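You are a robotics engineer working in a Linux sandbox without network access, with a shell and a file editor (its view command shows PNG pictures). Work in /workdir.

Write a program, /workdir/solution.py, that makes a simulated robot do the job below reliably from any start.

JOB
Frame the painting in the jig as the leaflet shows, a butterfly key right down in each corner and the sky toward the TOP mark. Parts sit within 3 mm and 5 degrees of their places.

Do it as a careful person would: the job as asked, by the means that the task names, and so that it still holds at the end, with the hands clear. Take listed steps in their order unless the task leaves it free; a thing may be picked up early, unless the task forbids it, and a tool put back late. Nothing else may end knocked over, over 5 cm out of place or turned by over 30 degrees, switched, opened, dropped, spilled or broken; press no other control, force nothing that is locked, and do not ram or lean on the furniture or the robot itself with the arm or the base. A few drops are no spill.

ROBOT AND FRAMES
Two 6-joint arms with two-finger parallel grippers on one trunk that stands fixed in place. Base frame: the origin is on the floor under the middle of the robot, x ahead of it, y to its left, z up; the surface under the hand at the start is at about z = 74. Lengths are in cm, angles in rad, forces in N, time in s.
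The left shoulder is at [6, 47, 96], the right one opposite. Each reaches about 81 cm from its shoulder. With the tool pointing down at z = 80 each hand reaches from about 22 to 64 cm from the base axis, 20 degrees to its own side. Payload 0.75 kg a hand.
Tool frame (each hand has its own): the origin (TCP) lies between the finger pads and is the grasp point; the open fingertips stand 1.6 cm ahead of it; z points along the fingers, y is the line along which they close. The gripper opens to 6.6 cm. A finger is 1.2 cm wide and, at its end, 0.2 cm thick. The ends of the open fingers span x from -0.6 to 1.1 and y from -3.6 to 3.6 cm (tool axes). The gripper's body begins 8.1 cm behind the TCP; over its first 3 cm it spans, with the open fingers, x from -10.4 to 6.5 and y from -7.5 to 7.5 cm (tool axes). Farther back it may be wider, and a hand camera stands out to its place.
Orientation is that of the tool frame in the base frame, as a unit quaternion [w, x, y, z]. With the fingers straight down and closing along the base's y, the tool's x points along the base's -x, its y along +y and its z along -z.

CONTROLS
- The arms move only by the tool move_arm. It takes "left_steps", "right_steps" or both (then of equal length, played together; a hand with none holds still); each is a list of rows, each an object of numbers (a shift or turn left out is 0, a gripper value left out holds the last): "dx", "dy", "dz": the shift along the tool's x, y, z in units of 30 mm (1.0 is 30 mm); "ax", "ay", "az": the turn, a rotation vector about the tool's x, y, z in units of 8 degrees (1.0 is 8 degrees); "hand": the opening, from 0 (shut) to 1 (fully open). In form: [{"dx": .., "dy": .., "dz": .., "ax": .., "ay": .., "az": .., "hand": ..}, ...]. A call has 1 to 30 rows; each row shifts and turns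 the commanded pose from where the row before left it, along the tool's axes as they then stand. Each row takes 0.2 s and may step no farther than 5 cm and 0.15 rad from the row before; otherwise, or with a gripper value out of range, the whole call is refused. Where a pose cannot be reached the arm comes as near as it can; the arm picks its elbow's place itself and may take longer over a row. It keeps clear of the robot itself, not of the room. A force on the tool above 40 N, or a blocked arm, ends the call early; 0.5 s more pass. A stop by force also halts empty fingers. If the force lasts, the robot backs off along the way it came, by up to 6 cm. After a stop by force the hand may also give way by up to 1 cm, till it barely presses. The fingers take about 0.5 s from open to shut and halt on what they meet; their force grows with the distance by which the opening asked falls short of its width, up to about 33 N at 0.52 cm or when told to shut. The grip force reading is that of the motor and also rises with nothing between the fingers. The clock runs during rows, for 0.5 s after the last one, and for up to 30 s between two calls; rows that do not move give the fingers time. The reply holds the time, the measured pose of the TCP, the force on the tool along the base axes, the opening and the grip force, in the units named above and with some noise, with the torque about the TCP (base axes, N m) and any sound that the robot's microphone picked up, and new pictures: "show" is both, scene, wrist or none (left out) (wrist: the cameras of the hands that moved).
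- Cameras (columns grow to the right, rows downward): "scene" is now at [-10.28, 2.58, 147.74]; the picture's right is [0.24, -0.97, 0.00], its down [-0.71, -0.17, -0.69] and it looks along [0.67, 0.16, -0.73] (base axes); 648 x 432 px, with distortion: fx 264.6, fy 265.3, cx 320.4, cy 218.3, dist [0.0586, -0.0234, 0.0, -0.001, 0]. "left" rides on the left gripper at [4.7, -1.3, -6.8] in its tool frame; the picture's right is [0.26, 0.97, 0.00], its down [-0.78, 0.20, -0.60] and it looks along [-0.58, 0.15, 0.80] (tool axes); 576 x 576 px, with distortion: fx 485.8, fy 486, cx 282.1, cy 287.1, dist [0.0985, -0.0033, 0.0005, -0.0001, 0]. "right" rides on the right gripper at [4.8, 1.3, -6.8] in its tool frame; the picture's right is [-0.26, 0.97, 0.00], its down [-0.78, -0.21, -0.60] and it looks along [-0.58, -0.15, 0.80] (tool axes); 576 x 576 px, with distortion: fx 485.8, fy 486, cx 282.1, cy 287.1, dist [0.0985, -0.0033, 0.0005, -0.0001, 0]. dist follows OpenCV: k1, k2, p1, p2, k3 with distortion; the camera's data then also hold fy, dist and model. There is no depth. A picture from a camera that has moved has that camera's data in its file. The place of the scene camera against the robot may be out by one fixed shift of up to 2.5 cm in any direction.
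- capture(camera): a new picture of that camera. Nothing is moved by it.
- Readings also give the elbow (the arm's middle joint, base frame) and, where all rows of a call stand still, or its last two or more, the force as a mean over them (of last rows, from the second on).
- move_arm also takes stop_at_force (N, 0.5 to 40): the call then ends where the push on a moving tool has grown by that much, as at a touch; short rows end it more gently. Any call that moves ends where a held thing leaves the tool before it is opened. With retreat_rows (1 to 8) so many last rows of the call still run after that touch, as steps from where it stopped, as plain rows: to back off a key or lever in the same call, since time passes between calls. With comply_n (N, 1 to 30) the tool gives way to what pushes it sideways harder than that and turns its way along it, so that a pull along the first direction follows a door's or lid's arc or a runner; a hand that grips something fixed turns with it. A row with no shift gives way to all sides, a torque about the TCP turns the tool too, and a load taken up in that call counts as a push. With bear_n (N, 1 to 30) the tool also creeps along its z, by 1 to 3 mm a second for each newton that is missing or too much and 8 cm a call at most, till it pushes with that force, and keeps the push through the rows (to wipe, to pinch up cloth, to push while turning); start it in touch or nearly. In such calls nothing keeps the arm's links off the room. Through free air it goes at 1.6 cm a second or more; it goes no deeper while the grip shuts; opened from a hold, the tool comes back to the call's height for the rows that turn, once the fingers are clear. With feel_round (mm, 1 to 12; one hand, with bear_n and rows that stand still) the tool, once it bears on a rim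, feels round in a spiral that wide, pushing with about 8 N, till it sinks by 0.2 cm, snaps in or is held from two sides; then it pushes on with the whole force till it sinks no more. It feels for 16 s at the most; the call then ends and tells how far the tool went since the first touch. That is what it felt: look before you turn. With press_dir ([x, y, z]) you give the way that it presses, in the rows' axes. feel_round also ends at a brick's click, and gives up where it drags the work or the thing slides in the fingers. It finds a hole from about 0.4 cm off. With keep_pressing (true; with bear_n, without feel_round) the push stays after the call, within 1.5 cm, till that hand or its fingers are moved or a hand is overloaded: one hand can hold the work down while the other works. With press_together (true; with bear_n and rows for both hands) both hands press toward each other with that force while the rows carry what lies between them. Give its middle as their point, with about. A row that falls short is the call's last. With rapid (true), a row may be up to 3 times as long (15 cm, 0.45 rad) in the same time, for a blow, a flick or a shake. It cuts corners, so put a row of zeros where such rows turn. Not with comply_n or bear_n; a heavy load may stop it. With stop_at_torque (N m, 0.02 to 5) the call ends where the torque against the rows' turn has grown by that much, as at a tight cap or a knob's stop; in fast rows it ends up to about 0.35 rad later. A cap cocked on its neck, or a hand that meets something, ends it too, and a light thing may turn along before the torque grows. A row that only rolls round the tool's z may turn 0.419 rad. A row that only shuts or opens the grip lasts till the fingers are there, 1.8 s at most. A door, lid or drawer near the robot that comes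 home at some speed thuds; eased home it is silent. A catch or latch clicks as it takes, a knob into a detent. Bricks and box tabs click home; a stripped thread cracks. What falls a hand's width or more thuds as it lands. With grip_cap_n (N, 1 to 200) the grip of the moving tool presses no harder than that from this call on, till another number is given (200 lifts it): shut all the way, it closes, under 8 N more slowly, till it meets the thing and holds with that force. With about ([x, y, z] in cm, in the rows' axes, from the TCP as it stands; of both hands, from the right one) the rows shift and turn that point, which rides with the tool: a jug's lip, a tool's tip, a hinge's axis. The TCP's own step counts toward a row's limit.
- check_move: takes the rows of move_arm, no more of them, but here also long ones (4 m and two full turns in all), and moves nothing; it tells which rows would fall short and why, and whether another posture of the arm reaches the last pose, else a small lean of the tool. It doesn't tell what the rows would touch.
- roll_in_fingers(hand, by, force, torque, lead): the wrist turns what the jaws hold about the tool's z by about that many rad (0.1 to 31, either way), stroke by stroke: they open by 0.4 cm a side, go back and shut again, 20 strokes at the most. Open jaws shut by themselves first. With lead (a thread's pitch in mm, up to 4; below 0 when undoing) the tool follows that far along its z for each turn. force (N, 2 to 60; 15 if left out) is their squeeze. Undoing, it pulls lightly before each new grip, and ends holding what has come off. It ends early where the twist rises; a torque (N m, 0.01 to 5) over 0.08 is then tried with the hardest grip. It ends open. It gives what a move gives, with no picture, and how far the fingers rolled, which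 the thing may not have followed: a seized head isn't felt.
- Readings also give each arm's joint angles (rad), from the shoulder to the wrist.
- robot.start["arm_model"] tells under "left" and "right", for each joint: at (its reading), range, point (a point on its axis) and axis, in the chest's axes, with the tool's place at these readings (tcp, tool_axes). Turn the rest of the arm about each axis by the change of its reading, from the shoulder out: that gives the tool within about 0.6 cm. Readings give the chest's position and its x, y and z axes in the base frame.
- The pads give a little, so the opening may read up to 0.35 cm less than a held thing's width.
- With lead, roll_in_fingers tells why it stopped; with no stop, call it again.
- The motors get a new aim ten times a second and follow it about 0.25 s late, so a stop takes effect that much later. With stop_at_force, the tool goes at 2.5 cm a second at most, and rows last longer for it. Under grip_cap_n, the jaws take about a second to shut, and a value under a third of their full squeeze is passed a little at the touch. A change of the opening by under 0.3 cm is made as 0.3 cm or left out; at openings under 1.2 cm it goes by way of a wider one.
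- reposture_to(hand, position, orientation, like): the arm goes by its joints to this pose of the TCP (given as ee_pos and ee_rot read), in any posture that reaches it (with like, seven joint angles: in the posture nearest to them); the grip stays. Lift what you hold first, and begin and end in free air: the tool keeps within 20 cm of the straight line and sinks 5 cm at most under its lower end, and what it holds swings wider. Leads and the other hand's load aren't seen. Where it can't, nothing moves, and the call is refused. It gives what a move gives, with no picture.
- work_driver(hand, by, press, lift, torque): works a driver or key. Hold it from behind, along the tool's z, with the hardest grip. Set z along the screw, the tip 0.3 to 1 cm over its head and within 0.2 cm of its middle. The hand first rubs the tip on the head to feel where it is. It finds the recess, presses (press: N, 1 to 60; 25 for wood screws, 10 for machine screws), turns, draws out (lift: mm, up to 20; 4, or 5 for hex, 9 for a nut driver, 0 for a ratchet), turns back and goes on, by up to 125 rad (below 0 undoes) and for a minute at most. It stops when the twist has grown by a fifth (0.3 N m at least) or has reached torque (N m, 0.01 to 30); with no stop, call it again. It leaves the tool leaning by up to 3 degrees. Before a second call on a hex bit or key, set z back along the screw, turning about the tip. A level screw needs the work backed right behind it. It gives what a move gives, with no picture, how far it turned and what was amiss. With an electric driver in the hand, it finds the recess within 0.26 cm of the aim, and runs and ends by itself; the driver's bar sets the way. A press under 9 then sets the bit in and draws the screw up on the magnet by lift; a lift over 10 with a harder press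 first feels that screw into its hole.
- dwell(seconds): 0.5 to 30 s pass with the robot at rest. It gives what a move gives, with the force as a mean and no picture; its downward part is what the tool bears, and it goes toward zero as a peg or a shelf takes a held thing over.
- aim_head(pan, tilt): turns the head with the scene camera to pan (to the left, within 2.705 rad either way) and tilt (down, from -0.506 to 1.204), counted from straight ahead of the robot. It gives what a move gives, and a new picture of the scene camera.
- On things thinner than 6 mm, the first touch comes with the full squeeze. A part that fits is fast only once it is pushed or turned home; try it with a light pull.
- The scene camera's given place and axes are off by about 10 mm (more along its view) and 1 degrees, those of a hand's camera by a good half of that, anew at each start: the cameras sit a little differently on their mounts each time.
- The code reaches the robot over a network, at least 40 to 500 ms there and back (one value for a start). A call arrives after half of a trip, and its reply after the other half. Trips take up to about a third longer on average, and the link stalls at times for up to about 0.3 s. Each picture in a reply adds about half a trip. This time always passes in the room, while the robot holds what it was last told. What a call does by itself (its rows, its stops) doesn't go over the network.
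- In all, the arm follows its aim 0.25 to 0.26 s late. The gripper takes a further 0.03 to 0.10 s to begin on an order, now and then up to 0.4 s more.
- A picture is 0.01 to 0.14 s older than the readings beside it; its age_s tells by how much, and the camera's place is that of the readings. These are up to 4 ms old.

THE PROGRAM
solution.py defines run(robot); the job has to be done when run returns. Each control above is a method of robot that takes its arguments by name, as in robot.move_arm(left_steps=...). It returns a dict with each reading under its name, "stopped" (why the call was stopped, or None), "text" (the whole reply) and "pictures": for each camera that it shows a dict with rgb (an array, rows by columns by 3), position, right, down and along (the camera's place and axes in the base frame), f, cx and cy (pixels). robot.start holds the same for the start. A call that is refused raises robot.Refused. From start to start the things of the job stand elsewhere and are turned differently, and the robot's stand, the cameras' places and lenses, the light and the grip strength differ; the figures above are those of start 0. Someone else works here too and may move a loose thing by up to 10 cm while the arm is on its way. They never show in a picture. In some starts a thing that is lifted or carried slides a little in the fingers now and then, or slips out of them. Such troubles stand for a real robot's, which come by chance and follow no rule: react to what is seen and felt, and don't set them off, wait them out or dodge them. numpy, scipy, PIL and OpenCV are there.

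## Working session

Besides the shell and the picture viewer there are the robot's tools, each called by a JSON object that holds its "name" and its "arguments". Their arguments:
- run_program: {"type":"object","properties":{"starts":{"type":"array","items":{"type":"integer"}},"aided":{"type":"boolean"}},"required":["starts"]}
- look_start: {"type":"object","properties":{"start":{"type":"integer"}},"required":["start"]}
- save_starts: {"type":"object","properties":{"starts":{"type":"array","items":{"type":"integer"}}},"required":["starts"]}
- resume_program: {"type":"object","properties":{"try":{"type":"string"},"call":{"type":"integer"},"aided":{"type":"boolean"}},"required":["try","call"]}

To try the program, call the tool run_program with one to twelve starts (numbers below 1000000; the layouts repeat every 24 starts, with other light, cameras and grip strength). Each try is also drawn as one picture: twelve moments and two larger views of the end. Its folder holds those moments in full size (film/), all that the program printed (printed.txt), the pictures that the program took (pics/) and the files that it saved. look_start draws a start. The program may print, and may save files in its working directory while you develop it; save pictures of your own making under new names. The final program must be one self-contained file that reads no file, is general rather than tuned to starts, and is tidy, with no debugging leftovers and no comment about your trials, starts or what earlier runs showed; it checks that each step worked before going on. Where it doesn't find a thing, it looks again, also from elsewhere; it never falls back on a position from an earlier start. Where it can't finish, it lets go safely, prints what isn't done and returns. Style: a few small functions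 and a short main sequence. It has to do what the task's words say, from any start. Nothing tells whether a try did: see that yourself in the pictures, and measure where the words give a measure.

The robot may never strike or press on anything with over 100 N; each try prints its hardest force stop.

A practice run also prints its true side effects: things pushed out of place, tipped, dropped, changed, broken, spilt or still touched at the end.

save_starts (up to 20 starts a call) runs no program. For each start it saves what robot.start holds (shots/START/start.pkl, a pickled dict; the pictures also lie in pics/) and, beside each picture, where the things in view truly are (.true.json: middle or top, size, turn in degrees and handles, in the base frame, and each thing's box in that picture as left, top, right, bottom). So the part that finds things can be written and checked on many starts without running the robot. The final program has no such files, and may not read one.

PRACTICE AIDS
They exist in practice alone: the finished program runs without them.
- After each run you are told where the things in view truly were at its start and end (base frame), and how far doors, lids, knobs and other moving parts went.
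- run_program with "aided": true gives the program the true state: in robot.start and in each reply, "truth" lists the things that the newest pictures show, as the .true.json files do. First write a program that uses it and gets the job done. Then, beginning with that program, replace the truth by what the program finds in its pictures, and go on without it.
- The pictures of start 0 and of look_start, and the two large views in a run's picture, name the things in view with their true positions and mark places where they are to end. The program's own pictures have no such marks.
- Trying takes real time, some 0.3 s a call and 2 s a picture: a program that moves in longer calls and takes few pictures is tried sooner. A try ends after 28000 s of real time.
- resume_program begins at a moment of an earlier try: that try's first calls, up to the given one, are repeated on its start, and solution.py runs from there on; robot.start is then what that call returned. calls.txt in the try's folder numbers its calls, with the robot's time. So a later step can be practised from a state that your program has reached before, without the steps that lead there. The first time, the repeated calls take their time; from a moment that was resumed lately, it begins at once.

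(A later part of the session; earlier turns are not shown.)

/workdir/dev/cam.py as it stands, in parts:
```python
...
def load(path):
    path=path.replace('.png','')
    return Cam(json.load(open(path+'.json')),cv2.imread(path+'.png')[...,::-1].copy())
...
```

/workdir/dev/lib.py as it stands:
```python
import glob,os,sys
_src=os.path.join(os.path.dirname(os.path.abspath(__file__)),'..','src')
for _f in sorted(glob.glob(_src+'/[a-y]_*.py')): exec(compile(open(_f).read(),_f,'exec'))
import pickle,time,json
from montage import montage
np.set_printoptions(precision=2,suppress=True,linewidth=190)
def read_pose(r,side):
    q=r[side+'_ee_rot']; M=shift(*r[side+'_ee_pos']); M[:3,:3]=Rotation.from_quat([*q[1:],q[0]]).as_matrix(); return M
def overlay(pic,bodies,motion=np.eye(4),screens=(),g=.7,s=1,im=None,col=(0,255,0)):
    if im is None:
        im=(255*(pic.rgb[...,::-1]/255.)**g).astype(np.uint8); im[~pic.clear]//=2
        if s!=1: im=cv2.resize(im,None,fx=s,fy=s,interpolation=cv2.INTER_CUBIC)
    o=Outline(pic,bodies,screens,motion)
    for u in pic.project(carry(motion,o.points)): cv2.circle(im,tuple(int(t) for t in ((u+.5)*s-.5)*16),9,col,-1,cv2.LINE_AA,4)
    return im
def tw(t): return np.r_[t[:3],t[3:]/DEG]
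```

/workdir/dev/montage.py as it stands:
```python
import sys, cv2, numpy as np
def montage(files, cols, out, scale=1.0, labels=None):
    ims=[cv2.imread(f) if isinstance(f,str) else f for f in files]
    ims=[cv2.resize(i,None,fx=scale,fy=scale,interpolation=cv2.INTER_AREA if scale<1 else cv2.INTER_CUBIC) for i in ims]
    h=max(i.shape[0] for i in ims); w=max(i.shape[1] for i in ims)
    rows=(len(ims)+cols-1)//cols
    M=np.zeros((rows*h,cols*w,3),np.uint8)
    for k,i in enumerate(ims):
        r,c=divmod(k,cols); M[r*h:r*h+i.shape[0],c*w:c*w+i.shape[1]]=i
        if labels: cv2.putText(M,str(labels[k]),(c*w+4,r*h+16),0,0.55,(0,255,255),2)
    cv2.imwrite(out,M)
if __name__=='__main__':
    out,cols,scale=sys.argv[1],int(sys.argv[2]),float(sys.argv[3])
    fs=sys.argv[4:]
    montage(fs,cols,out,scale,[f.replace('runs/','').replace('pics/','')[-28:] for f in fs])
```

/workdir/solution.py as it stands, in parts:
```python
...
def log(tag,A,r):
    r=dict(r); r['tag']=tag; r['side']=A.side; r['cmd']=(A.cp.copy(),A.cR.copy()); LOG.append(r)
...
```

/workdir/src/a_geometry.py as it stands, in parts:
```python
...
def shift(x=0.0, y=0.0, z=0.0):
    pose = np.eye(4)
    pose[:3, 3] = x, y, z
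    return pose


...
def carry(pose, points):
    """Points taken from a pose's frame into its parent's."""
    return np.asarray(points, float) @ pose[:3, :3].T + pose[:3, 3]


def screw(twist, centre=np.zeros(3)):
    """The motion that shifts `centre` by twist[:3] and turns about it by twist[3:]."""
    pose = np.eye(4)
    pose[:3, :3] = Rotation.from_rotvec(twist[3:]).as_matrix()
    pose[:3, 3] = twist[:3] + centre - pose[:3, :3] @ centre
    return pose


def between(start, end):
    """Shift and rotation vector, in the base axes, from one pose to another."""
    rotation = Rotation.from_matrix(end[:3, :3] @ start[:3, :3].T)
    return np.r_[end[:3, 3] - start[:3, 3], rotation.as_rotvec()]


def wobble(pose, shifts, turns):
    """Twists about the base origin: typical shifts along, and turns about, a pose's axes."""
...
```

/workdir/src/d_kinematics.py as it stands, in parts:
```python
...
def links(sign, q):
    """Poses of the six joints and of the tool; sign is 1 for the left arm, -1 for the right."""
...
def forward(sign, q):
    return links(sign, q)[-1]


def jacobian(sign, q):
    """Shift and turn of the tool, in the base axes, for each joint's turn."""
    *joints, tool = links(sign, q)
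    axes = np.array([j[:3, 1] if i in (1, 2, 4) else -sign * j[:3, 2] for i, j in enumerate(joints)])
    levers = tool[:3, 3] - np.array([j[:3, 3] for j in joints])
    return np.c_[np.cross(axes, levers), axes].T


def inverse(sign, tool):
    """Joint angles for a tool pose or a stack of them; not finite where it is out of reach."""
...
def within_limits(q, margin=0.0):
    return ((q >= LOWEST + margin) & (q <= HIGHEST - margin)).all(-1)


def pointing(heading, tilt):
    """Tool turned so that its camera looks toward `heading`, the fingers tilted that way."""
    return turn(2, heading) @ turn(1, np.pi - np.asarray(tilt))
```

```bash
cd /workdir/dev; cat > t_step.py <<'E'
from lib import *
V=pickle.load(open('views.pkl','rb'))
for run in ('006_start12',):
  for side,sg in (('left',1),('right',-1)):
    ks=[k for k in V if k[0]==run and V[k]['side']==side and V[k]['tag']=='step']
    v0=V[run,ks[0][1]-1]
    for k in ks:
        v=V[k]
        print(side,k[1],round(v['score'],2),'cmd',v['cmd'][0]-v0['cmd'][0],'read',tw(between(v0['read'],v['read'])),'true',tw(between(v0['true'],v['true'])),'dq',((v['q']-v0['q'])*1000).round().astype(int))
E
python3 t_step.py
```

```text
left 27 0.78 cmd [0.2 0.  0. ] read [ 0.2  -0.17 -0.06  0.33 -0.06 -0.11] true [ 0.19 -0.13 -0.02  0.32 -0.07 -0.08] dq [  0  11 -16  -3   9  -7]
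left 28 0.78 cmd [0.4 0.  0. ] read [ 0.28 -0.3  -0.05  0.31  0.07 -0.36] true [ 0.28 -0.29 -0.    0.39  0.09 -0.48] dq [  0  16 -28   0  12 -14]
left 29 0.78 cmd [0.6 0.  0. ] read [ 0.38 -0.43  0.01  0.22  0.01 -0.38] true [ 0.37 -0.43  0.05  0.35  0.05 -0.4 ] dq [  0  21 -39   0  18 -14]
left 30 0.78 cmd [0.4 0.  0. ] read [ 0.4  -0.47  0.01  0.22  0.01 -0.38] true [ 0.38 -0.47  0.05  0.28  0.   -0.43] dq [  0  21 -39   0  16 -14]
left 31 0.77 cmd [0.2 0.  0. ] read [ 0.34 -0.43 -0.23  0.26  0.04 -0.63] true [ 0.31 -0.41 -0.18  0.34  0.12 -0.6 ] dq [  0  21 -32   0  11 -14]
left 32 0.78 cmd [0. 0. 0.] read [ 0.19 -0.3  -0.47  0.52  0.33 -0.72] true [ 0.19 -0.27 -0.43  0.59  0.37 -0.67] dq [  0  21 -23   0   7 -15]
left 33 0.78 cmd [-0.2  0.   0. ] read [ 0.09 -0.16 -0.73  0.83  0.5  -0.75] true [ 0.07 -0.14 -0.68  0.79  0.58 -0.75] dq [  0  21 -14   0   4 -15]
left 34 0.78 cmd [-0.4  0.   0. ] read [-0.06 -0.04 -0.83  0.87  0.67 -0.78] true [-0.05 -0.   -0.81  0.88  0.71 -0.86] dq [  0  18  -4   0  -2 -15]
left 35 0.78 cmd [-0.4  0.2  0. ] read [-0.06 -0.02 -0.84  0.89  0.67 -0.88] true [-0.06  0.02 -0.82  0.91  0.74 -0.96] dq [  0  18  -2   0  -2 -17]
left 36 0.78 cmd [-0.4  0.4  0. ] read [ 0.08  0.14 -0.84  0.91  0.7  -1.03] true [ 0.05  0.14 -0.82  0.95  0.81 -1.06] dq [ -3  18  -2   0  -2 -22]
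left 37 0.79 cmd [-0.4  0.6  0. ] read [ 0.15  0.21 -0.77  1.01  0.75 -1.01] true [ 0.13  0.22 -0.74  1.05  0.85 -1.06] dq [ -5  16  -4   0   2 -26]
left 38 0.78 cmd [-0.4  0.4  0. ] read [ 0.16  0.22 -0.74  1.01  0.75 -1.01] true [ 0.16  0.24 -0.71  1.06  0.86 -1.05] dq [ -5  16  -4   0   2 -26]
left 39 0.78 cmd [-0.4  0.2  0. ] read [ 0.19  0.18 -0.73  0.91  0.7  -1.03] true [ 0.18  0.2  -0.69  0.97  0.78 -1.08] dq [ -5  16  -6   0   0 -26]
left 40 0.79 cmd [-0.4  0.   0. ] read [ 0.15  0.21 -0.81  0.99  0.73 -0.86] true [ 0.14  0.24 -0.77  0.95  0.78 -0.94] dq [ -5  16  -2   0  -2 -22]
left 41 0.79 cmd [-0.4 -0.2  0. ] read [ 0.05  0.31 -0.9   1.09  0.79 -0.83] true [ 0.05  0.34 -0.88  1.01  0.89 -0.84] dq [ -5  14   5   0  -3 -19]
left 42 0.79 cmd [-0.4 -0.4  0. ] read [-0.12  0.28 -0.97  0.93  0.83 -0.85] true [-0.11  0.31 -0.97  1.    0.87 -0.86] dq [ -2  13  10   0  -7 -15]
left 43 0.79 cmd [-0.4 -0.4  0.2] read [-0.16  0.22 -0.83  0.89  0.67 -0.88] true [-0.17  0.27 -0.83  0.9   0.78 -0.89] dq [ -2   9  12   0  -7 -14]
left 44 0.79 cmd [-0.4 -0.4  0.4] read [-0.26  0.27 -0.71  1.09  0.79 -0.83] true [-0.26  0.29 -0.69  1.04  0.83 -0.84] dq [  0   7  12   0  -2 -14]
left 45 0.79 cmd [-0.4 -0.4  0.6] read [-0.39  0.3  -0.6   1.28  0.9  -0.79] true [-0.38  0.33 -0.6   1.27  0.95 -0.8 ] dq [  2   4  13   0   5 -14]
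left 46 0.79 cmd [-0.4 -0.4  0.4] read [-0.37  0.26 -0.56  1.14  0.69 -0.84] true [-0.36  0.29 -0.55  1.15  0.88 -0.84] dq [  2   4  13   0   4 -14]
left 47 0.79 cmd [-0.4 -0.4  0.2] read [-0.33  0.19 -0.56  0.99  0.73 -0.86] true [-0.33  0.24 -0.53  1.    0.77 -0.91] dq [  2   4  13   0   0 -14]
left 48 0.79 cmd [-0.4 -0.4  0. ] read [-0.29  0.12 -0.55  0.7   0.56 -0.92] true [-0.28  0.14 -0.53  0.76  0.61 -1.03] dq [  2   4  13   0  -5 -14]
left 49 0.78 cmd [-0.4 -0.4 -0.2] read [-0.25  0.06 -0.58  0.52  0.47 -1.12] true [-0.23  0.07 -0.53  0.56  0.46 -1.13] dq [  2   4  13  -2 -10 -14]
left 50 0.79 cmd [-0.4 -0.4 -0.4] read [-0.21  0.01 -0.62  0.33  0.36 -1.17] true [-0.18  0.01 -0.55  0.37  0.3  -1.18] dq [  2   4  15  -2 -16 -12]
right 62 0.62 cmd [0.2 0.  0. ] read [ 0.12  0.01  0.01 -0.26 -0.18 -0.12] true [ 0.13  0.03  0.06 -0.42 -0.26 -0.08] dq [ 0  6 -7 -2  5 -2]
right 63 0.63 cmd [0.4 0.  0. ] read [ 0.19  0.2   0.03 -0.16 -0.21 -0.08] true [ 0.19  0.19  0.08 -0.36 -0.31 -0.08] dq [  2  11 -15  -2   9  -2]
right 64 0.63 cmd [0.6 0.  0. ] read [ 0.1   0.44  0.04 -0.22 -0.32  0.01] true [ 0.11  0.42  0.06 -0.4  -0.36  0.02] dq [  5  14 -24  -2  14  -4]
right 65 0.63 cmd [0.4 0.  0. ] read [ 0.12  0.48  0.05 -0.22 -0.32  0.01] true [ 0.14  0.47  0.07 -0.34 -0.35  0.05] dq [  5  16 -24  -2  12  -4]
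right 66 0.61 cmd [0.2 0.  0. ] read [ 0.13  0.55  0.04 -0.05 -0.4   0.19] true [ 0.06  0.68  0.05 -0.71 -0.73  0.  ] dq [  5  16 -24  -2  10  -4]
right 67 0.63 cmd [0. 0. 0.] read [ 0.03  0.49 -0.11 -0.27 -0.2   0.26] true [ 0.07  0.47 -0.09 -0.31 -0.25  0.29] dq [  5  16 -19  -2   7  -4]
right 68 0.63 cmd [-0.2  0.   0. ] read [-0.04  0.32 -0.35 -0.39 -0.04  0.37] true [-0.02  0.34 -0.32 -0.56 -0.11  0.41] dq [  5  16 -12  -2   3  -4]
right 69 0.63 cmd [-0.4  0.   0. ] read [-0.06  0.12 -0.57 -0.63  0.01  0.4 ] true [-0.04  0.13 -0.52 -0.83 -0.02  0.42] dq [ 4 14 -5 -4  0 -4]
right 70 0.63 cmd [-0.4  0.2  0. ] read [-0.13 -0.04 -0.81 -1.06  0.11  0.64] true [-0.12 -0.01 -0.76 -1.15  0.06  0.71] dq [ 2 14  6 -9 -5 -2]
right 71 0.63 cmd [-0.4  0.4  0. ] read [-0.19 -0.14 -0.86 -1.02  0.12  0.54] true [-0.18 -0.1  -0.8  -1.23  0.02  0.59] dq [  2  13  11 -11  -7   2]
right 72 0.64 cmd [-0.4  0.6  0. ] read [-0.24 -0.25 -0.99 -1.06  0.17  0.29] true [-0.24 -0.23 -0.95 -1.22  0.01  0.39] dq [  2  13  16 -14  -9  10]
right 73 0.64 cmd [-0.4  0.4  0. ] read [-0.24 -0.25 -0.98 -0.99  0.13  0.43] true [-0.25 -0.24 -0.95 -1.2  -0.02  0.4 ] dq [  2  13  18 -14  -9  10]
right 74 0.64 cmd [-0.4  0.2  0. ] read [-0.27 -0.28 -0.99 -1.14  0.29  0.64] true [-0.28 -0.26 -0.96 -1.41  0.12  0.55] dq [  2  13  18 -12  -9   3]
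right 75 0.64 cmd [-0.4  0.   0. ] read [-0.2  -0.21 -0.83 -1.14  0.29  0.64] true [-0.21 -0.19 -0.78 -1.38  0.13  0.6 ] dq [ 2 11 11 -7 -4 -2]
right 76 0.63 cmd [-0.4 -0.2  0. ] read [ 0.01 -0.17 -0.6  -1.1   0.26  0.51] true [ 0.03 -0.18 -0.59 -1.27  0.16  0.62] dq [ -2  11   4  -5  -2 -10]
right 77 0.63 cmd [-0.4 -0.4  0. ] read [ 0.09 -0.09 -0.41 -1.02  0.12  0.54] true [ 0.09 -0.06 -0.38 -1.2   0.07  0.65] dq [ -2  11  -3  -2   2 -16]
right 78 0.63 cmd [-0.4 -0.4  0.2] read [ 0.07 -0.13 -0.4  -1.1   0.26  0.51] true [ 0.05 -0.11 -0.37 -1.35  0.11  0.55] dq [ -2  11  -3   0   3 -17]
right 79 0.63 cmd [-0.4 -0.4  0.4] read [ 0.06 -0.15 -0.37 -1.21  0.33  0.5 ] true [ 0.07 -0.15 -0.35 -1.37  0.24  0.54] dq [ -2  11  -5   2   7 -19]
right 80 0.63 cmd [-0.4 -0.4  0.6] read [ 0.02 -0.21 -0.27 -1.28  0.37  0.37] true [ 0.03 -0.2  -0.25 -1.47  0.25  0.41] dq [ -2   7  -5   5  10 -21]
right 81 0.63 cmd [-0.4 -0.4  0.4] read [ 0.03 -0.18 -0.24 -1.27  0.33  0.33] true [ 0.03 -0.18 -0.22 -1.35  0.21  0.43] dq [ -2   7  -5   5   9 -21]
right 82 0.63 cmd [-0.4 -0.4  0.2] read [ 0.04 -0.14 -0.23 -0.96  0.24  0.44] true [ 0.08 -0.13 -0.2  -1.2   0.25  0.54] dq [ -2   7  -5   5   7 -21]
right 83 0.62 cmd [-0.4 -0.4  0. ] read [ 0.13 -0.09 -0.2  -0.89  0.2   0.58] true [ 0.13 -0.09 -0.17 -1.06  0.13  0.6 ] dq [ -3   7  -5   3   3 -21]
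right 84 0.63 cmd [-0.4 -0.4 -0.2] read [ 0.21 -0.09 -0.15 -0.71  0.03  0.64] true [ 0.21 -0.07 -0.13 -0.96  0.01  0.66] dq [ -5   7  -7   2   0 -21]
right 85 0.63 cmd [-0.4 -0.4 -0.4] read [ 0.38 -0.09 -0.1  -0.61 -0.    0.68] true [ 0.37 -0.07 -0.09 -0.84 -0.12  0.72] dq [ -7   7  -7   0  -4 -21]
```

```bash
cd /workdir && cat > dev/build.py <<'E'
"""build.py [extra files...]: concatenates src modules (and extras) into solution.py"""
import glob,sys,os
os.chdir('/workdir')
args=sys.argv[1:]
pat='src/[a-z]_*.py'
if args and args[0].startswith('src/['): pat=args.pop(0)
open('solution.py','w').write(''.join(open(f).read() for f in sorted(glob.glob(pat))+args).rstrip()+'\n')
E
cat > dev/x_ident.py <<'E'
import pickle
LOG=[]
class Raw:
    def __init__(s,robot,side):
        s.robot,s.side,s.sign=robot,side,1 if side=='left' else -1
        s.take(robot.start); s.aim=s.q.copy()
    def take(s,r):
        s.q=np.delete(r[s.side+'_joint angles'],2); s.r=r
    def rows(s,aims,hand=None):
        out=[]
        for aim in aims:
            d=inv(forward(s.sign,s.aim))@forward(s.sign,aim); s.aim=np.array(aim)
            row=dict(zip(('dx','dy','dz','ax','ay','az'),map(float,np.r_[d[:3,3]/3,Rotation.from_matrix(d[:3,:3]).as_rotvec()/(8*DEG)])))
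            if hand is not None: row['hand']=hand
            out.append(row)
        return out
    def line(s,q,still=0):
        n=1
        while True:
            qs=s.aim+np.outer(np.arange(n+1)/n,q-s.aim); P=[forward(s.sign,a) for a in qs]
            d=np.array([between(a,b) for a,b in zip(P,P[1:])])
            if norm(d[:,:3],axis=1).max()<4.5 and norm(d[:,3:],axis=1).max()<.14: return list(qs[1:])+[q]*still
            n+=1
    def go(s,q,still=0,hand=None,show='none',tag=''):
        before=s.aim.copy(); q0=s.q.copy()
        rows=s.rows(s.line(q,still),hand)
        while rows:
            part,rows=rows[:30],rows[30:]
            r=s.robot.move_arm(**{s.side+'_steps':part},show=show if not rows else 'none')
        s.take(r); LOG.append(dict(r,side=s.side,aim=s.aim.copy(),before=before,q0=q0,tag=tag,n=len(part)))
        if r['stopped'] or 'short' in r['text']: print(r['text'][:300])
    def sync(s,q):
        P=forward(s.sign,q); x,y,z,w=Rotation.from_matrix(P[:3,:3]).as_quat()
        r=s.robot.reposture_to(hand=s.side,position=P[:3,3].tolist(),orientation=[w,x,y,z],like=np.insert(q,2,0).tolist())
        LOG.append(dict(r,side=s.side,aim=q.copy(),before=s.aim,q0=s.q,tag='sync',n=0))
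        s.take(r); s.aim=q.copy(); print(r['text'][:200].replace('\n','|'),(1000*(q-s.q)).round())
def run(robot):
    rng=np.random.default_rng(int(robot.start['left_ee_pos'][0]*100))
    A=[Raw(robot,s) for s in ('left','right')]
    park=[inverse(a.sign,shift(26,50*a.sign,102)@pointing(0,0)) for a in A]
    for a,p in zip(A,park):
        a.go(p,tag='unsynced'); print((1000*(a.aim-a.q)).round())
        a.sync(p)
    r=robot.aim_head(pan=0.0,tilt=0.85); LOG.append(dict(r,tag='scene'))
    for a,p in zip(A,park):
        for k in range(5):
            while True:
                P=shift(rng.uniform(32,52),a.sign*rng.uniform(0,40),rng.uniform(96,100))@pointing(rng.uniform(-2.5,2.5),rng.uniform(-.5,.5))
                q=inverse(a.sign,P)
                if within_limits(q,.15) and q[4]>.5 and abs(q[3])<1 and abs(q[5])<2: break
            a.go(q,tag='big')
            a.go(q,still=2,tag='rest')
            for j in range(3):
                a.go(a.aim+rng.choice([-1,1],6)*np.array([.03,.04,.04,.05,.05,.05])*(1 if j else -1)*[1,0.7,1,1,1,1],still=2*(j==1),tag='small')
        a.go(p,tag='big')
    pickle.dump(LOG,open('log.pkl','wb'))
E
python3 dev/build.py dev/x_ident.py; cd dev; python3 - <<'E'
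from lib import *
r=pickle.load(open('../shots/3/start.pkl','rb'))
for side,sg in (('left',1),('right',-1)):
    q=np.delete(r[side+'_joint angles'],2); print(tw(between(forward(sg,q),read_pose(r,side))),inverse(sg,read_pose(r,side))-q, inverse(sg,shift(26,50*sg,102)@pointing(0,0)))
    print(r['arm_model'][side]['range'])
print(json.dumps(json.load(open(glob.glob('../shots/3/pics/*scene*.true.json')[0])))[:900])
E
```

```text
[ 0.03 -0.01  0.05  0.   -0.05 -0.  ] [ 0.  0. -0. -0.  0.  0.] [-0.15 -0.52  2.19  0.    1.47 -0.15]
[[-3.05433, 3.05433], [-1.81514, 1.22173], [0.0, 0.0], [0.03491, 3.10669], [-3.05433, 3.05433], [-1.8326, 2.19911], [-3.05433, 3.05433]]
[-0.05  0.04  0.06  0.03 -0.07 -0.06] [ 0.  0. -0. -0.  0.  0.] [-0.15 -0.52  2.19  0.    1.47 -0.15]
[[-3.05433, 3.05433], [-1.81514, 1.22173], [0.0, 0.0], [0.03491, 3.10669], [-3.05433, 3.05433], [-1.8326, 2.19911], [-3.05433, 3.05433]]
{"time_s": 0.0, "things": [{"name": "walnut rail", "centre": [32.5, -1.5, 74.9], "size": [18.1, 4.3, 1.8], "yaw": 92.0, "tilt": 0, "foot_top_z": [74.0, 75.8], "box": [279, 212, 342, 233]}, {"name": "butterfly key", "centre": [62.1, -20.8, 74.8], "size": [2.2, 1.3, 1.6], "yaw": -73.0, "tilt": 0, "foot_top_z": [74.0, 75.6]}, {"name": "walnut rail", "centre": [44.6, 17.7, 74.9], "size": [18.1, 4.3, 1.8], "yaw": -129.0, "tilt": 0, "foot_top_z": [74.0, 75.8], "box": [217, 181, 265, 214]}, {"name": "butterfly key", "centre": [59.0, -17.1, 74.8], "size": [2.2, 1.3, 1.6], "yaw": 163.0, "tilt": 0, "foot_top_z": [74.0, 75.6]}, {"name": "walnut rail", "centre": [41.3, 34.3, 74.9], "size": [18.1, 4.3, 1.8], "yaw": 19.0, "tilt": 0, "foot_top_z": [74.0, 75.8], "box": [176, 181, 202, 230]}, {"name": "butterfly key", "centre": [50.5, -18.5, 74.8], "size": [2.2, 1.3, 1.6], "yaw": 89.0, "tilt": 0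, "foot_t
```

{"name": "run_program", "arguments": {"starts": [1,2,3], "aided": true}}

```text
start 1: the program ran to its end; ended at 95 s after 57 calls; force stops 0; side effects: none; picture: runs/007_start1/film.png
truly, at the start (base frame, cm): walnut rail middle [39.7, 13.6, 74.9], turned 14.0 degrees; butterfly key middle [67.0, -11.6, 74.8], turned -171.0 degrees; walnut rail middle [41.0, 22.2, 74.9], turned 4.0 degrees; butterfly key middle [57.9, -21.8, 74.8], turned 162.0 degrees; walnut rail middle [42.0, 30.6, 74.9], turned 168.0 degrees; butterfly key middle [53.0, -30.6, 74.8], turned 45.0 degrees; walnut rail middle [61.9, 20.2, 74.9], turned -119.0 degrees; butterfly key middle [42.8, -34.0, 74.8], turned 106.0 degrees; barn panel middle [35.7, -33.8, 75.0], turned -171.0 degrees; spruce panel middle [35.6, -19.1, 75.0], turned -90.0 degrees; floor slat middle [40.7, 44.3, 74.7], turned -1.0 degrees; carrier end middle [56.0, 50.5, 81.5], turned -180.0 degrees; floor slat middle [40.7, 50.9, 74.7], turned 1.0 degrees; floor slat middle [40.7, 57.5, 74.7], turned 0.0 degrees; soccer ball middle [79.3, 34.3, 84.2], turned -73.0 degrees
truly, at the end (base frame, cm): walnut rail middle [39.7, 13.6, 74.9], turned 14.0 degrees; butterfly key middle [67.0, -11.6, 74.8], turned -171.0 degrees; walnut rail middle [41.0, 22.2, 74.9], turned 4.0 degrees; butterfly key middle [57.9, -21.8, 74.8], turned 162.0 degrees; walnut rail middle [42.0, 30.6, 74.9], turned 168.0 degrees; butterfly key middle [53.0, -30.6, 74.8], turned 45.0 degrees; walnut rail middle [61.9, 20.2, 74.9], turned -119.0 degrees; butterfly key middle [42.8, -34.0, 74.8], turned 106.0 degrees; barn panel middle [35.7, -33.8, 75.0], turned -171.0 degrees; spruce panel middle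 [35.6, -19.1, 75.0], turned -90.0 degrees; floor slat middle [40.7, 50.9, 74.7], turned 1.0 degrees; floor slat middle [40.7, 44.3, 74.7], turned -1.0 degrees; floor slat middle [40.7, 57.5, 74.7], turned 0.0 degrees; bit holder middle [36.7, 65.5, 74.8], turned 0.0 degrees; handle key middle [38.1, 74.2, 77.3], turned 0.0 degrees; carrier end middle [56.0, 50.5, 81.5], turned -180.0 degrees
[ -1.  -3.   4. -12.   3.  -2.]
clock: 2.8|left_ee_pos: [26.01, 49.95, 101.92]|left_ee_rot: [0.0, -0.001, 1.0, -0.002]|left_contact_force: [0.8, 0.4, 1.1]|left_ft_torque: [-0.01, -0.06, 0.0]|left_finger_gap: 6.6|left_finger_force: 0 [-1. -1. -1. -3.  3. -1.]
[ 15. -12.  -1. -23.   1.  13.]
clock: 7.1|left_ee_pos: [25.96, 50.01, 101.86]|left_ee_rot: [-0.002, -0.001, 1.0, 0.0]|left_contact_force: [0.7, 0.0, 1.4]|left_ft_torque: [-0.01, -0.04, -0.02]|left_finger_gap: 6.6|left_finger_force: [ 8. -6. -5. -5. -1.  5.]

start 2: the program ran to its end; ended at 87 s after 57 calls; force stops 0; side effects: none; picture: runs/007_start2/film.png
truly, at the start (base frame, cm): walnut rail middle [34.4, 13.8, 74.9], turned 10.0 degrees; butterfly key middle [48.4, -22.1, 74.8], turned -46.0 degrees; walnut rail middle [40.2, 22.4, 74.9], turned -5.0 degrees; butterfly key middle [52.6, -17.3, 74.8], turned 32.0 degrees; walnut rail middle [39.9, 33.9, 74.9], turned -10.0 degrees; butterfly key middle [59.7, -29.1, 74.8], turned -69.0 degrees; walnut rail middle [59.2, 23.3, 74.9], turned 100.0 degrees; butterfly key middle [53.6, -39.0, 74.8], turned 116.0 degrees; barn panel middle [46.3, -30.6, 75.0], turned 95.0 degrees; spruce panel middle [33.0, -1.3, 75.0], turned -5.0 degrees; floor slat middle [40.7, 44.3, 74.7], turned -1.0 degrees; floor slat middle [40.7, 50.9, 74.7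], turned 1.0 degrees; carrier end middle [56.0, 50.5, 81.5], turned -180.0 degrees
truly, at the end (base frame, cm): walnut rail middle [34.4, 13.8, 74.9], turned 10.0 degrees; butterfly key middle [48.4, -22.1, 74.8], turned -46.0 degrees; walnut rail middle [40.2, 22.4, 74.9], turned -5.0 degrees; butterfly key middle [52.6, -17.3, 74.8], turned 32.0 degrees; walnut rail middle [39.9, 33.9, 74.9], turned -10.0 degrees; butterfly key middle [59.7, -29.1, 74.8], turned -69.0 degrees; walnut rail middle [59.2, 23.3, 74.9], turned 100.0 degrees; butterfly key middle [53.6, -39.0, 74.8], turned 116.0 degrees; barn panel middle [46.3, -30.6, 75.0], turned 95.0 degrees; spruce panel middle [33.0, -1.3, 75.0], turned -5.0 degrees; floor slat middle [40.7, 50.9, 74.7], turned 1.0 degrees; floor slat middle [40.7, 44.3, 74.7], turned -1.0 degrees; floor slat middle [40.7, 57.5, 74.7], turned 0.0 degrees; bit holder middle [36.7, 65.5, 74.8], turned 0.0 degrees; handle key middle [38.1, 74.2, 77.3], turned 0.0 degrees; carrier end middle [56.0, 50.5, 81.5], turned -180.0 degrees
[ 10.  -1.   7. -14.  -4.   8.]
clock: 3.0|left_ee_pos: [25.95, 50.03, 101.95]|left_ee_rot: [0.0, -0.002, 1.0, -0.003]|left_contact_force: [0.4, 1.4, 1.6]|left_ft_torque: [-0.05, 0.04, 0.0]|left_finger_gap: 6.61|left_finger_force: 0 [ 6.  1. -1. -5. -1.  5.]
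[ 12.  -8.  -3. -23.   8.  17.]
clock: 7.3|left_ee_pos: [25.91, 50.02, 101.89]|left_ee_rot: [-0.001, -0.001, 1.0, -0.002]|left_contact_force: [0.4, 0.3, 2.3]|left_ft_torque: [-0.05, 0.04, -0.02]|left_finger_gap: 6.61|left_finger_for [12. -5. -7. -7.  3. 17.]

start 3: the program ran to its end; ended at 85 s after 57 calls; force stops 0; side effects: none; picture: runs/007_start3/film.png
truly, at the start (base frame, cm): walnut rail middle [32.5, -1.5, 74.9], turned 92.0 degrees; butterfly key middle [62.1, -20.8, 74.8], turned -73.0 degrees; walnut rail middle [44.6, 17.7, 74.9], turned -129.0 degrees; butterfly key middle [59.0, -17.1, 74.8], turned 163.0 degrees; walnut rail middle [41.3, 34.3, 74.9], turned 19.0 degrees; butterfly key middle [50.5, -18.5, 74.8], turned 89.0 degrees; walnut rail middle [61.5, 21.4, 74.9], turned -94.0 degrees; butterfly key middle [58.3, -34.3, 74.8], turned -46.0 degrees; barn panel middle [51.9, -30.3, 75.0], turned -4.0 degrees; spruce panel middle [36.0, -25.7, 75.0], turned 168.0 degrees; floor slat middle [40.7, 44.3, 74.7], turned -1.0 degrees; floor slat middle [40.7, 50.9, 74.7], turned 1.0 degrees; carrier end middle [56.0, 50.5, 81.5], turned -180.0 degrees; floor slat middle [40.7, 57.5, 74.7], turned 0.0 degrees; soccer ball middle [75.9, 38.5, 84.2], turned -109.0 degrees
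truly, at the end (base frame, cm): walnut rail middle [32.5, -1.5, 74.9], turned 92.0 degrees; butterfly key middle [62.1, -20.8, 74.8], turned -73.0 degrees; walnut rail middle [44.6, 17.7, 74.9], turned -129.0 degrees; butterfly key middle [59.0, -17.1, 74.8], turned 163.0 degrees; walnut rail middle [41.3, 34.3, 74.9], turned 19.0 degrees; butterfly key middle [50.5, -18.5, 74.8], turned 89.0 degrees; walnut rail middle [61.5, 21.4, 74.9], turned -94.0 degrees; butterfly key middle [58.3, -34.3, 74.8], turned -46.0 degrees; barn panel middle [51.9, -30.3, 75.0], turned -4.0 degrees; spruce panel middle [36.0, -25.7, 75.0], turned 168.0 degrees; floor slat middle [40.7, 50.9, 74.7], turned 1.0 degrees; floor slat middle [40.7, 44.3, 74.7], turned -1.0 degrees; floor slat middle [40.7, 57.5, 74.7], turned 0.0 degrees; bit holder middle [36.7, 65.5, 74.8], turned 0.0 degrees; handle key middle [38.1, 74.2, 77.3], turned 0.0 degrees; carrier end middle [56.0, 50.5, 81.5], turned -180.0 degrees
[ 1. -3.  2. -9.  3.  3.]
clock: 2.8|left_ee_pos: [26.0, 50.04, 101.91]|left_ee_rot: [0.0, 0.001, 1.0, -0.001]|left_contact_force: [0.3, 0.7, 1.8]|left_ft_torque: [0.0, -0.08, -0.01]|left_finger_gap: 6.6|left_finger_force: 0.0 [ 1. -1. -3. -2.  3.  5.]
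[ 13.  -3.  -7. -24.   3.  13.]
clock: 7.1|left_ee_pos: [25.92, 50.01, 101.84]|left_ee_rot: [-0.003, 0.001, 1.0, -0.001]|left_contact_force: [-0.1, 0.3, 0.4]|left_ft_torque: [0.0, -0.04, 0.0]|left_finger_gap: 6.6|left_finger_force:  [  1.  -3. -10.   0.   3.   1.]
```

```bash
cd /workdir/dev; cat > t_ident.py <<'E'
from lib import *
L=pickle.load(open('../runs/007_start1/log.pkl','rb'))
t=0
for r in L:
    if 'side' not in r: continue
    s=r['side']; sg=1 if s=='left' else -1
    q=np.delete(r[s+'_joint angles'],2); w=np.r_[np.array(r.get(s+'_mean force',r[s+'_contact_force']))/100,r[s+'_ft_torque']]
    tau=jacobian(sg,q).T@w
    print(s[0],r['tag'].ljust(5),'%4.1f'%(r['clock']-t),'dir',np.sign(r['aim']-r['before']).astype(int),'e',np.array2string((1000*(r['aim']-q)).round().astype(int),formatter={'int':lambda x:'%4d'%x}),'tau',tau,'q',q[[1,2,4]])
    t=r['clock']
E
python3 t_ident.py
```

```text
l unsynced  2.0 dir [-1 -1  1  1 -1 -1] e [  -1   -3    4  -12    3   -2] tau [ 0.02  0.05 -0.68  0.04 -0.4   0.04] q [-0.51  2.19  1.47]
l sync   0.8 dir [-1  0  0  0  0 -1] e [  -1   -1   -1   -3    3   -1] tau [-0.06 -0.23 -0.58 -0.04 -0.23 -0.  ] q [-0.52  2.19  1.47]
r unsynced  3.4 dir [-1 -1  1 -1 -1 -1] e [  15  -12   -1  -23    1   13] tau [-0.05 -0.16 -0.78 -0.03 -0.28  0.02] q [-0.5   2.19  1.47]
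r sync   0.9 dir [1 1 0 1 0 1] e [   8   -6   -5   -5   -1    5] tau [-0.01  0.15  0.36 -0.01  0.02 -0.04] q [-0.51  2.19  1.47]
l big    5.2 dir [ 1  1 -1  1 -1 -1] e [  -3   -8  -19    4   -7   -7] tau [0.54 0.69 1.85 0.07 1.4  0.05] q [0.62 0.98 1.1 ]
l rest   1.2 dir [ 0  1 -1  0  0  0] e [  -3  -12  -15    4   -7   -7] tau [0.41 0.52 1.76 0.05 1.37 0.04] q [0.63 0.98 1.1 ]
l small  0.8 dir [-1 -1 -1 -1  1  1] e [  -2  -36  -20   -2    3    8] tau [ 0.08  0.89  0.57  0.06  0.12 -0.  ] q [0.62 0.94 1.14]
l small  1.2 dir [-1  1 -1 -1  1 -1] e [  -2   -8  -24   -2    3   -1] tau [0.09 0.7  1.72 0.04 1.31 0.04] q [0.62 0.91 1.19]
l small  1.1 dir [1 1 1 1 1 1] e [   0  -10   -7    7   -1    3] tau [-0.44 -0.66 -0.32 -0.24  0.01 -0.09] q [0.65 0.93 1.24]
l big    1.9 dir [-1 -1  1 -1  1 -1] e [  -3  -25   -4   -6    7   -6] tau [ 0.27 -0.15 -1.54  0.09 -1.1   0.04] q [0.3  1.49 1.49]
l rest   1.2 dir [ 0  0  0  1  0 -1] e [  -1  -25   -7   -4    6   -5] tau [ 0.17 -0.06 -1.48  0.05 -1.09  0.05] q [0.3  1.49 1.49]
l small  0.9 dir [ 1 -1  1 -1 -1 -1] e [   5  -26   -6   -5    1   -6] tau [ 0.28 -0.29 -1.56  0.04 -0.97  0.1 ] q [0.28 1.53 1.45]
l small  1.2 dir [ 1 -1 -1 -1  1  1] e [   2  -26  -16   -1    4    6] tau [-0.08  0.68  0.2   0.03 -0.21 -0.03] q [0.25 1.5  1.49]
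l small  0.8 dir [-1  1  1  1 -1  1] e [  -6   -6    0    5   -4    5] tau [ 0.13 -0.29 -0.22 -0.03  0.05 -0.03] q [0.26 1.52 1.45]
l big    4.6 dir [-1 -1  1  1 -1  1] e [  -4  -24   -2    2   -3   10] tau [ 0.18  0.11 -1.12 -0.02 -0.79 -0.04] q [0.1  1.69 1.38]
l rest   1.2 dir [0 0 0 1 0 0] e [  -2  -24   -2    0   -3    8] tau [ 0.15 -0.01 -1.12 -0.01 -0.77 -0.04] q [0.1  1.69 1.38]
l small  0.9 dir [ 1 -1 -1 -1  1 -1] e [   7  -26  -18   -6    2   -6] tau [-0.13  0.97  0.45  0.07 -0.23  0.05] q [0.07 1.66 1.42]
l small  1.2 dir [-1  1 -1 -1  1  1] e [  -2   -8  -12   -4   -2    8] tau [-0.15  0.41  1.31  0.07  0.73 -0.03] q [0.08 1.62 1.48]
l small  0.8 dir [ 1  1  1  1 -1 -1] e [   4   -4    0    1   -7   -4] tau [ 0.12 -0.57 -0.55  0.03 -0.05  0.04] q [0.11 1.64 1.43]
l big    5.4 dir [ 1  1 -1  1 -1 -1] e [   1   -3  -25   10    1  -12] tau [ 0.5   0.18  1.34 -0.06  1.11  0.05] q [0.52 1.16 1.4 ]
l rest   1.2 dir [0 0 0 0 0 0] e [   1   -5  -23   10    2  -12] tau [ 0.53  0.54  1.75 -0.1   1.3   0.04] q [0.52 1.16 1.4 ]
l small  0.9 dir [ 1  1 -1 -1 -1  1] e [   7   -8  -23   -3   -1   10] tau [ 0.74  0.78  1.93  0.04  1.32 -0.07] q [0.55 1.11 1.35]
l small  1.2 dir [ 1  1  1  1 -1  1] e [   4  -11   -1    5   -7    9] tau [-0.13 -0.69 -0.44 -0.04 -0.04 -0.08] q [0.58 1.13 1.31]
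l small  0.9 dir [-1  1 -1 -1 -1 -1] e [   0   -6  -27   -1    2   -4] tau [ 0.35  0.6   1.96 -0.04  1.47  0.08] q [0.6  1.12 1.25]
l big    6.0 dir [-1 -1  1 -1  1  1] e [  -3  -23    0    1   -2    7] tau [ 0.21 -0.15 -1.5   0.28 -0.94  0.  ] q [0.1  1.75 1.29]
l rest   1.2 dir [1 1 0 0 0 0] e [  -3  -22    0    3   -2    3] tau [-0.16 -0.02 -1.25 -0.01 -0.81 -0.08] q [0.1  1.75 1.29]
l small  0.8 dir [ 1 -1  1  1 -1  1] e [   1  -24    0   11   -3    6] tau [-0.26 -0.1  -1.48 -0.04 -0.94 -0.07] q [0.07 1.78 1.24]
l small  1.4 dir [-1 -1 -1 -1 -1 -1] e [  -5  -24  -14   -1   -6   -4] tau [ 0.02  0.73  0.45  0.02 -0.    0.06] q [0.04 1.76 1.19]
l small  0.8 dir [-1  1 -1 -1  1 -1] e [  -3   -3  -19   -3   -2   -3] tau [0.16 0.11 1.41 0.1  0.87 0.06] q [0.05 1.72 1.24]
l big    3.1 dir [-1 -1  1 -1  1 -1] e [  -4  -15   -1    0    5   -8] tau [ 0.11 -0.39 -1.19  0.2  -0.43  0.07] q [-0.5   2.19  1.46]
r big    2.8 dir [ 1  1 -1 -1 -1  1] e [   3   -3  -19   -7    2   15] tau [ 0.06  0.26  1.49  0.24  0.99 -0.04] q [0.33 1.49 1.43]
r rest   1.2 dir [0 0 0 0 0 1] e [   3   -9  -13   -7    0   10] tau [-0.29  0.34  1.45  0.03  0.85 -0.02] q [0.33 1.49 1.44]
r small  0.8 dir [-1  1 -1 -1 -1  1] e [  -2  -10  -11   -6   -8   13] tau [-0.45  0.45  1.72  0.09  1.1  -0.03] q [0.36 1.44 1.39]
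r small  1.2 dir [-1  1 -1  1  1  1] e [  -4   -8  -16    2    2    5] tau [-0.25  0.46  1.55  0.04  0.94 -0.03] q [0.39 1.41 1.43]
r small  0.8 dir [ 1 -1  1  1  1  1] e [   3  -29   -1    4    7    7] tau [ 0.37 -0.15 -1.38 -0.1  -1.04 -0.11] q [0.38 1.43 1.48]
r big    3.1 dir [ 1 -1  1 -1 -1 -1] e [   2  -24   -3    0   -4   -6] tau [ 0.05 -0.01 -0.85 -0.1  -0.55  0.05] q [0.1  1.79 0.98]
r rest   1.2 dir [0 1 0 0 0 0] e [   0  -24   -3   -2   -4   -2] tau [ 0.13  0.3  -0.73 -0.08 -0.56  0.  ] q [0.1  1.79 0.98]
r small  0.8 dir [1 1 1 1 1 1] e [   4   -3   -2   -1    3   13] tau [-0.31 -0.48 -0.52 -0.29 -0.13 -0.07] q [0.1  1.83 1.03]
r small  1.2 dir [ 1  1 -1 -1  1 -1] e [   3   -6  -15   -5   -3   -2] tau [-0.29  0.19  1.23  0.17  0.71  0.07] q [0.13 1.81 1.08]
r small  0.8 dir [-1  1 -1  1  1 -1] e [  -6   -5  -19    3    2   -5] tau [-0.31  0.42  1.5   0.12  0.8  -0.02] q [0.16 1.77 1.13]
r big    1.4 dir [ 1 -1  1  1 -1 -1] e [   5  -19   -1    4   -2   -6] tau [-0.16 -0.29 -1.21 -0.19 -0.59 -0.  ] q [-0.15  2.02  1.04]
r rest   1.2 dir [ 0 -1  0  0  0  0] e [   5  -18   -4    3   -2   -6] tau [ 0.06 -0.11 -1.31 -0.06 -0.72  0.02] q [-0.15  2.02  1.04]
r small  1.0 dir [ 1 -1 -1  1 -1 -1] e [   2  -21  -16    4   -7   -5] tau [-0.02  0.98  0.95  0.08  0.24  0.08] q [-0.18  1.99  0.99]
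r small  1.2 dir [ 1 -1  1  1  1  1] e [   1  -18   -4    3    1   -1] tau [ 0.02 -0.07 -1.23 -0.03 -0.8  -0.01] q [-0.21  2.02  1.04]
r small  0.8 dir [1 1 1 1 1 1] e [   5    0   -1    4    1    6] tau [ 0.08 -0.38 -0.47 -0.05 -0.16 -0.04] q [-0.2   2.06  1.09]
r big    3.5 dir [-1  1 -1  1  1  1] e [  -4   -4  -14    5   -3    6] tau [ 0.25  0.29  1.36 -0.18  0.68 -0.04] q [-0.18  2.03  1.18]
r rest   1.2 dir [0 0 0 0 0 1] e [  -4   -4  -14    5   -3    4] tau [ 0.3   0.15  0.97 -0.07  0.53 -0.07] q [-0.18  2.03  1.18]
r small  0.9 dir [-1  1 -1 -1  1 -1] e [  -3   -4  -18   -3    5   -1] tau [ 0.32  0.53  1.76 -0.04  0.85  0.06] q [-0.15  2.    1.22]
r small  1.2 dir [-1 -1  1  1 -1  1] e [  -5  -21    3    7   -7    8] tau [-0.25 -0.06 -1.14  0.   -0.67 -0.02] q [-0.16  2.02  1.18]
r small  0.8 dir [ 1  1  1  1 -1 -1] e [   6    0   -4    5    1   -8] tau [-0.13 -0.82 -1.08  0.12 -0.19  0.02] q [-0.15  2.06  1.12]
r big    6.1 dir [ 1  1 -1 -1  1 -1] e [   5   -4  -19    0    4  -10] tau [0.11 0.28 1.24 0.2  0.67 0.02] q [0.13 1.77 1.25]
r rest   1.2 dir [0 1 0 0 0 0] e [   5   -4  -19    1    4  -10] tau [-0.32  0.35  1.4   0.03  0.79  0.05] q [0.13 1.77 1.25]
r small  0.8 dir [ 1  1  1  1 -1 -1] e [   2   -4   -5    8    1  -10] tau [-0.39 -0.31 -0.46 -0.23 -0.13  0.05] q [0.16 1.79 1.21]
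r small  1.2 dir [ 1 -1 -1 -1  1  1] e [   4  -23  -19    0    4    4] tau [-0.23  0.77  0.67 -0.05  0.02 -0.04] q [0.15 1.77 1.25]
r small  0.8 dir [ 1 -1  1 -1 -1 -1] e [   3  -25   -4   -3    3   -6] tau [-0.27 -0.5  -1.6  -0.24 -0.81  0.09] q [0.13 1.79 1.2 ]
r big    3.9 dir [-1 -1  1  1  1  1] e [  -2  -12   -1    2    3    8] tau [-0.04 -0.05 -0.78 -0.12 -0.52 -0.05] q [-0.5   2.19  1.47]
```

```bash
cd /workdir/dev; cat > t_ident2.py <<'E'
from lib import *
MASS=[(1,.80,(2,0,20.6)),(2,.32,(0,0,10.5)),(3,.41,(0,0,5.1-10)),(4,.115,(0,0,4.7)),(5,.25+.42+.17,(-1,0,11.))]
def grav(sg,q,load=0):
    *J,tool=links(sg,q); ax=[j[:3,1] if i in (1,2,4) else -sg*j[:3,2] for i,j in enumerate(J)]
    t=np.zeros(6)
    for k,m,c in MASS:
        p=carry(J[k],c)
        for i in range(k+1): t[i]+=ax[i]@np.cross(p-J[i][:3,3],[0,0,-9.81*m])/100
    return t
if __name__=='__main__':
  for st in (1,2,3):
    L=pickle.load(open(f'../runs/007_start{st}/log.pkl','rb'))
    for side,sg in (('left',1),('right',-1)):
        R=[r for r in L if r.get('side')==side and r['tag'] in('small','big')]
        q=np.array([np.delete(r[side+'_joint angles'],2) for r in R]); e=np.array([r['aim'] for r in R])-q
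        d=np.sign([r['aim']-r['before'] for r in R]); g=np.array([grav(sg,x) for x in q]); out=[]
        for j in range(6):
            A=np.c_[d[:,j],g[:,j]] if j in (1,2,4) else np.c_[d[:,j],np.ones(len(d))]
            x=np.linalg.lstsq(A,1000*e[:,j],rcond=None)[0]; out.append('%5.1f %5.1f (%.1f)'%(*x,np.std(A@x-1000*e[:,j])))
        print(st,side[0],' | '.join(out))
  print(g[:3])
E
python3 t_ident2.py
```

```text
1 l   2.9  -0.1 (2.3) |  11.2  -2.3 (2.4) |   8.5  -2.6 (3.4) |   4.1   1.3 (2.7) |   2.4  -4.3 (3.1) |   6.4   0.9 (2.4)
1 r   3.4   0.0 (1.4) |   9.5  -2.4 (1.8) |   7.3  -2.3 (2.4) |   3.4   0.3 (2.4) |   2.3  -7.3 (3.1) |   6.9   1.0 (3.7)
2 l   1.7   1.1 (3.6) |  12.4  -1.9 (5.2) |  12.4  -4.2 (7.1) |   4.8  -0.3 (4.1) |   3.2   7.9 (5.3) |   5.7   3.9 (3.6)
2 r   3.5  -0.4 (2.2) |  11.1  -2.0 (4.1) |   8.3  -3.4 (4.1) |   3.4  -0.1 (2.7) |   1.4  -8.3 (4.7) |   8.2   0.7 (3.4)
3 l   3.7   0.0 (2.5) |  11.5  -2.0 (4.0) |   7.9  -3.6 (8.3) |   5.2  -1.2 (3.6) |   4.2   9.0 (4.4) |   6.9   1.3 (3.0)
3 r   2.1   0.7 (1.9) |  12.7  -2.4 (3.0) |   9.5  -2.6 (3.8) |   3.0   3.1 (3.4) |   1.7 -12.8 (2.9) |   5.5   1.7 (2.7)
[[ 0.    7.48  4.07 -0.2  -0.03  0.  ]
 [ 0.    7.58  4.02 -0.16 -0.04  0.  ]
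 [ 0.    7.79  4.06 -0.11 -0.   -0.  ]]
```

```bash
cd /workdir/dev; cat > t_kin.py <<'E'
from lib import *
from t_ident2 import grav
from scipy.optimize import least_squares
V=pickle.load(open('views.pkl','rb'))
def model(sg,q,x):
    g=grav(sg,q)
    dq=x[:6]*DEG+x[6:12]*DEG*g
    return shift(*x[12:15])@forward(sg,q+dq)@screw(np.r_[x[15:18],x[18:21]*DEG])
for run in ('006_start12','006_start36'):
  for side,sg in (('left',1),('right',-1)):
    vs=[v for k,v in V.items() if k[0]==run and v['side']==side and v['tag']=='jig']
    prior=np.r_[[1.5]*6,[.01,.3,.5,1,1,1],[1,1,.3],[.15]*3,[.3]*3]
    def res(x,show=False):
        out=[]
        for v in vs:
            P=model(sg,v['q'],x); d=between(v['true'],P)
            if show: print('   ',tw(d))
            tw0=np.r_[d[:3]-np.cross(d[3:],P[:3,3]),d[3:]]
            W=v['weight']/60; B=wobble(P,.04,.1*DEG); C=inv(W)+B.T@B
            out.append(np.linalg.cholesky(inv(C)).T@tw0)
        return np.r_[np.concatenate(out),x/prior]
    o=least_squares(res,np.zeros(21),loss='soft_l1'); x=o.x
    print(run,side,'rms',o.fun.std().round(2),'off',x[:6],'compl',x[6:12],'base',x[12:15],'tool',x[15:])
    if run=='006_start12': res(x,True)
E
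python3 t_kin.py
```

```text
006_start12 left rms 2.39 off [-0.04  1.32 -0.75  0.18  1.91  1.21] compl [ 0.   -0.04 -0.11 -0.07 -0.07 -0.07] base [ 0.31 -0.51  0.05] tool [-0.07  0.03 -0.04 -0.05  0.02 -0.04]
    [-0.02  0.11 -0.01 -0.03  0.04  0.09]
    [ 0.03  0.01  0.01 -0.09  0.03 -0.06]
    [-0.04  0.   -0.03 -0.04 -0.02  0.04]
    [ 0.05 -0.01  0.04 -0.12 -0.09 -0.12]
    [ 0.02  0.01  0.04 -0.06  0.02  0.01]
    [ 0.04  0.03 -0.04 -0.08 -0.05  0.09]
    [-0.02  0.03 -0.01 -0.04 -0.04 -0.  ]
    [-0.06  0.09 -0.06  0.08  0.16 -0.01]
    [ 0.49 -0.33  0.87 -0.91 -1.25 -0.02]
    [ 0.02  0.   -0.13  0.04  0.15 -0.22]
    [-0.01 -0.01 -0.01  0.03  0.04  0.04]
006_start12 right rms 2.57 off [ 0.69  0.82  1.18 -0.42  1.9  -2.29] compl [ 0.    0.02 -0.63 -0.15 -0.95  0.11] base [ 0.56 -1.27  0.25] tool [-0.16  0.09 -0.01  0.1  -0.03 -0.05]
    [-0.02  0.2   0.42  0.27 -0.61  0.07]
    [-0.11  0.06  0.03 -0.17 -0.21 -0.14]
    [-0.13  0.08 -0.02 -0.31 -0.18 -0.11]
    [-0.01  0.04  0.03 -0.16 -0.29 -0.01]
    [-0.24 -0.    0.01 -0.35 -0.35 -0.28]
    [-0.38  0.08 -0.1  -0.54 -0.38 -0.12]
    [-0.33  0.2   0.08 -1.   -0.97 -0.07]
    [ 0.25  0.63  1.41  0.19 -1.42 -0.12]
    [-0.04  0.12  0.01 -0.63  0.06 -0.09]
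    [-0.   -0.02 -0.06  0.06  0.   -0.08]
    [-0.18  0.16  0.19 -0.72 -0.67 -0.33]
006_start36 left rms 2.36 off [-0.08  0.87 -1.18  0.08  2.31  1.12] compl [-0.    0.01 -0.07 -0.05  0.38  0.05] base [ 0.23 -0.62 -0.03] tool [-0.1   0.02  0.01  0.01 -0.04 -0.04]
006_start36 right rms 2.57 off [ 0.63  0.12  2.05 -0.5   2.07 -2.32] compl [-0.    0.08 -0.81  0.49 -1.11  0.21] base [ 0.6  -1.12  0.2 ] tool [-0.18  0.08 -0.04  0.12  0.05 -0.05]
```

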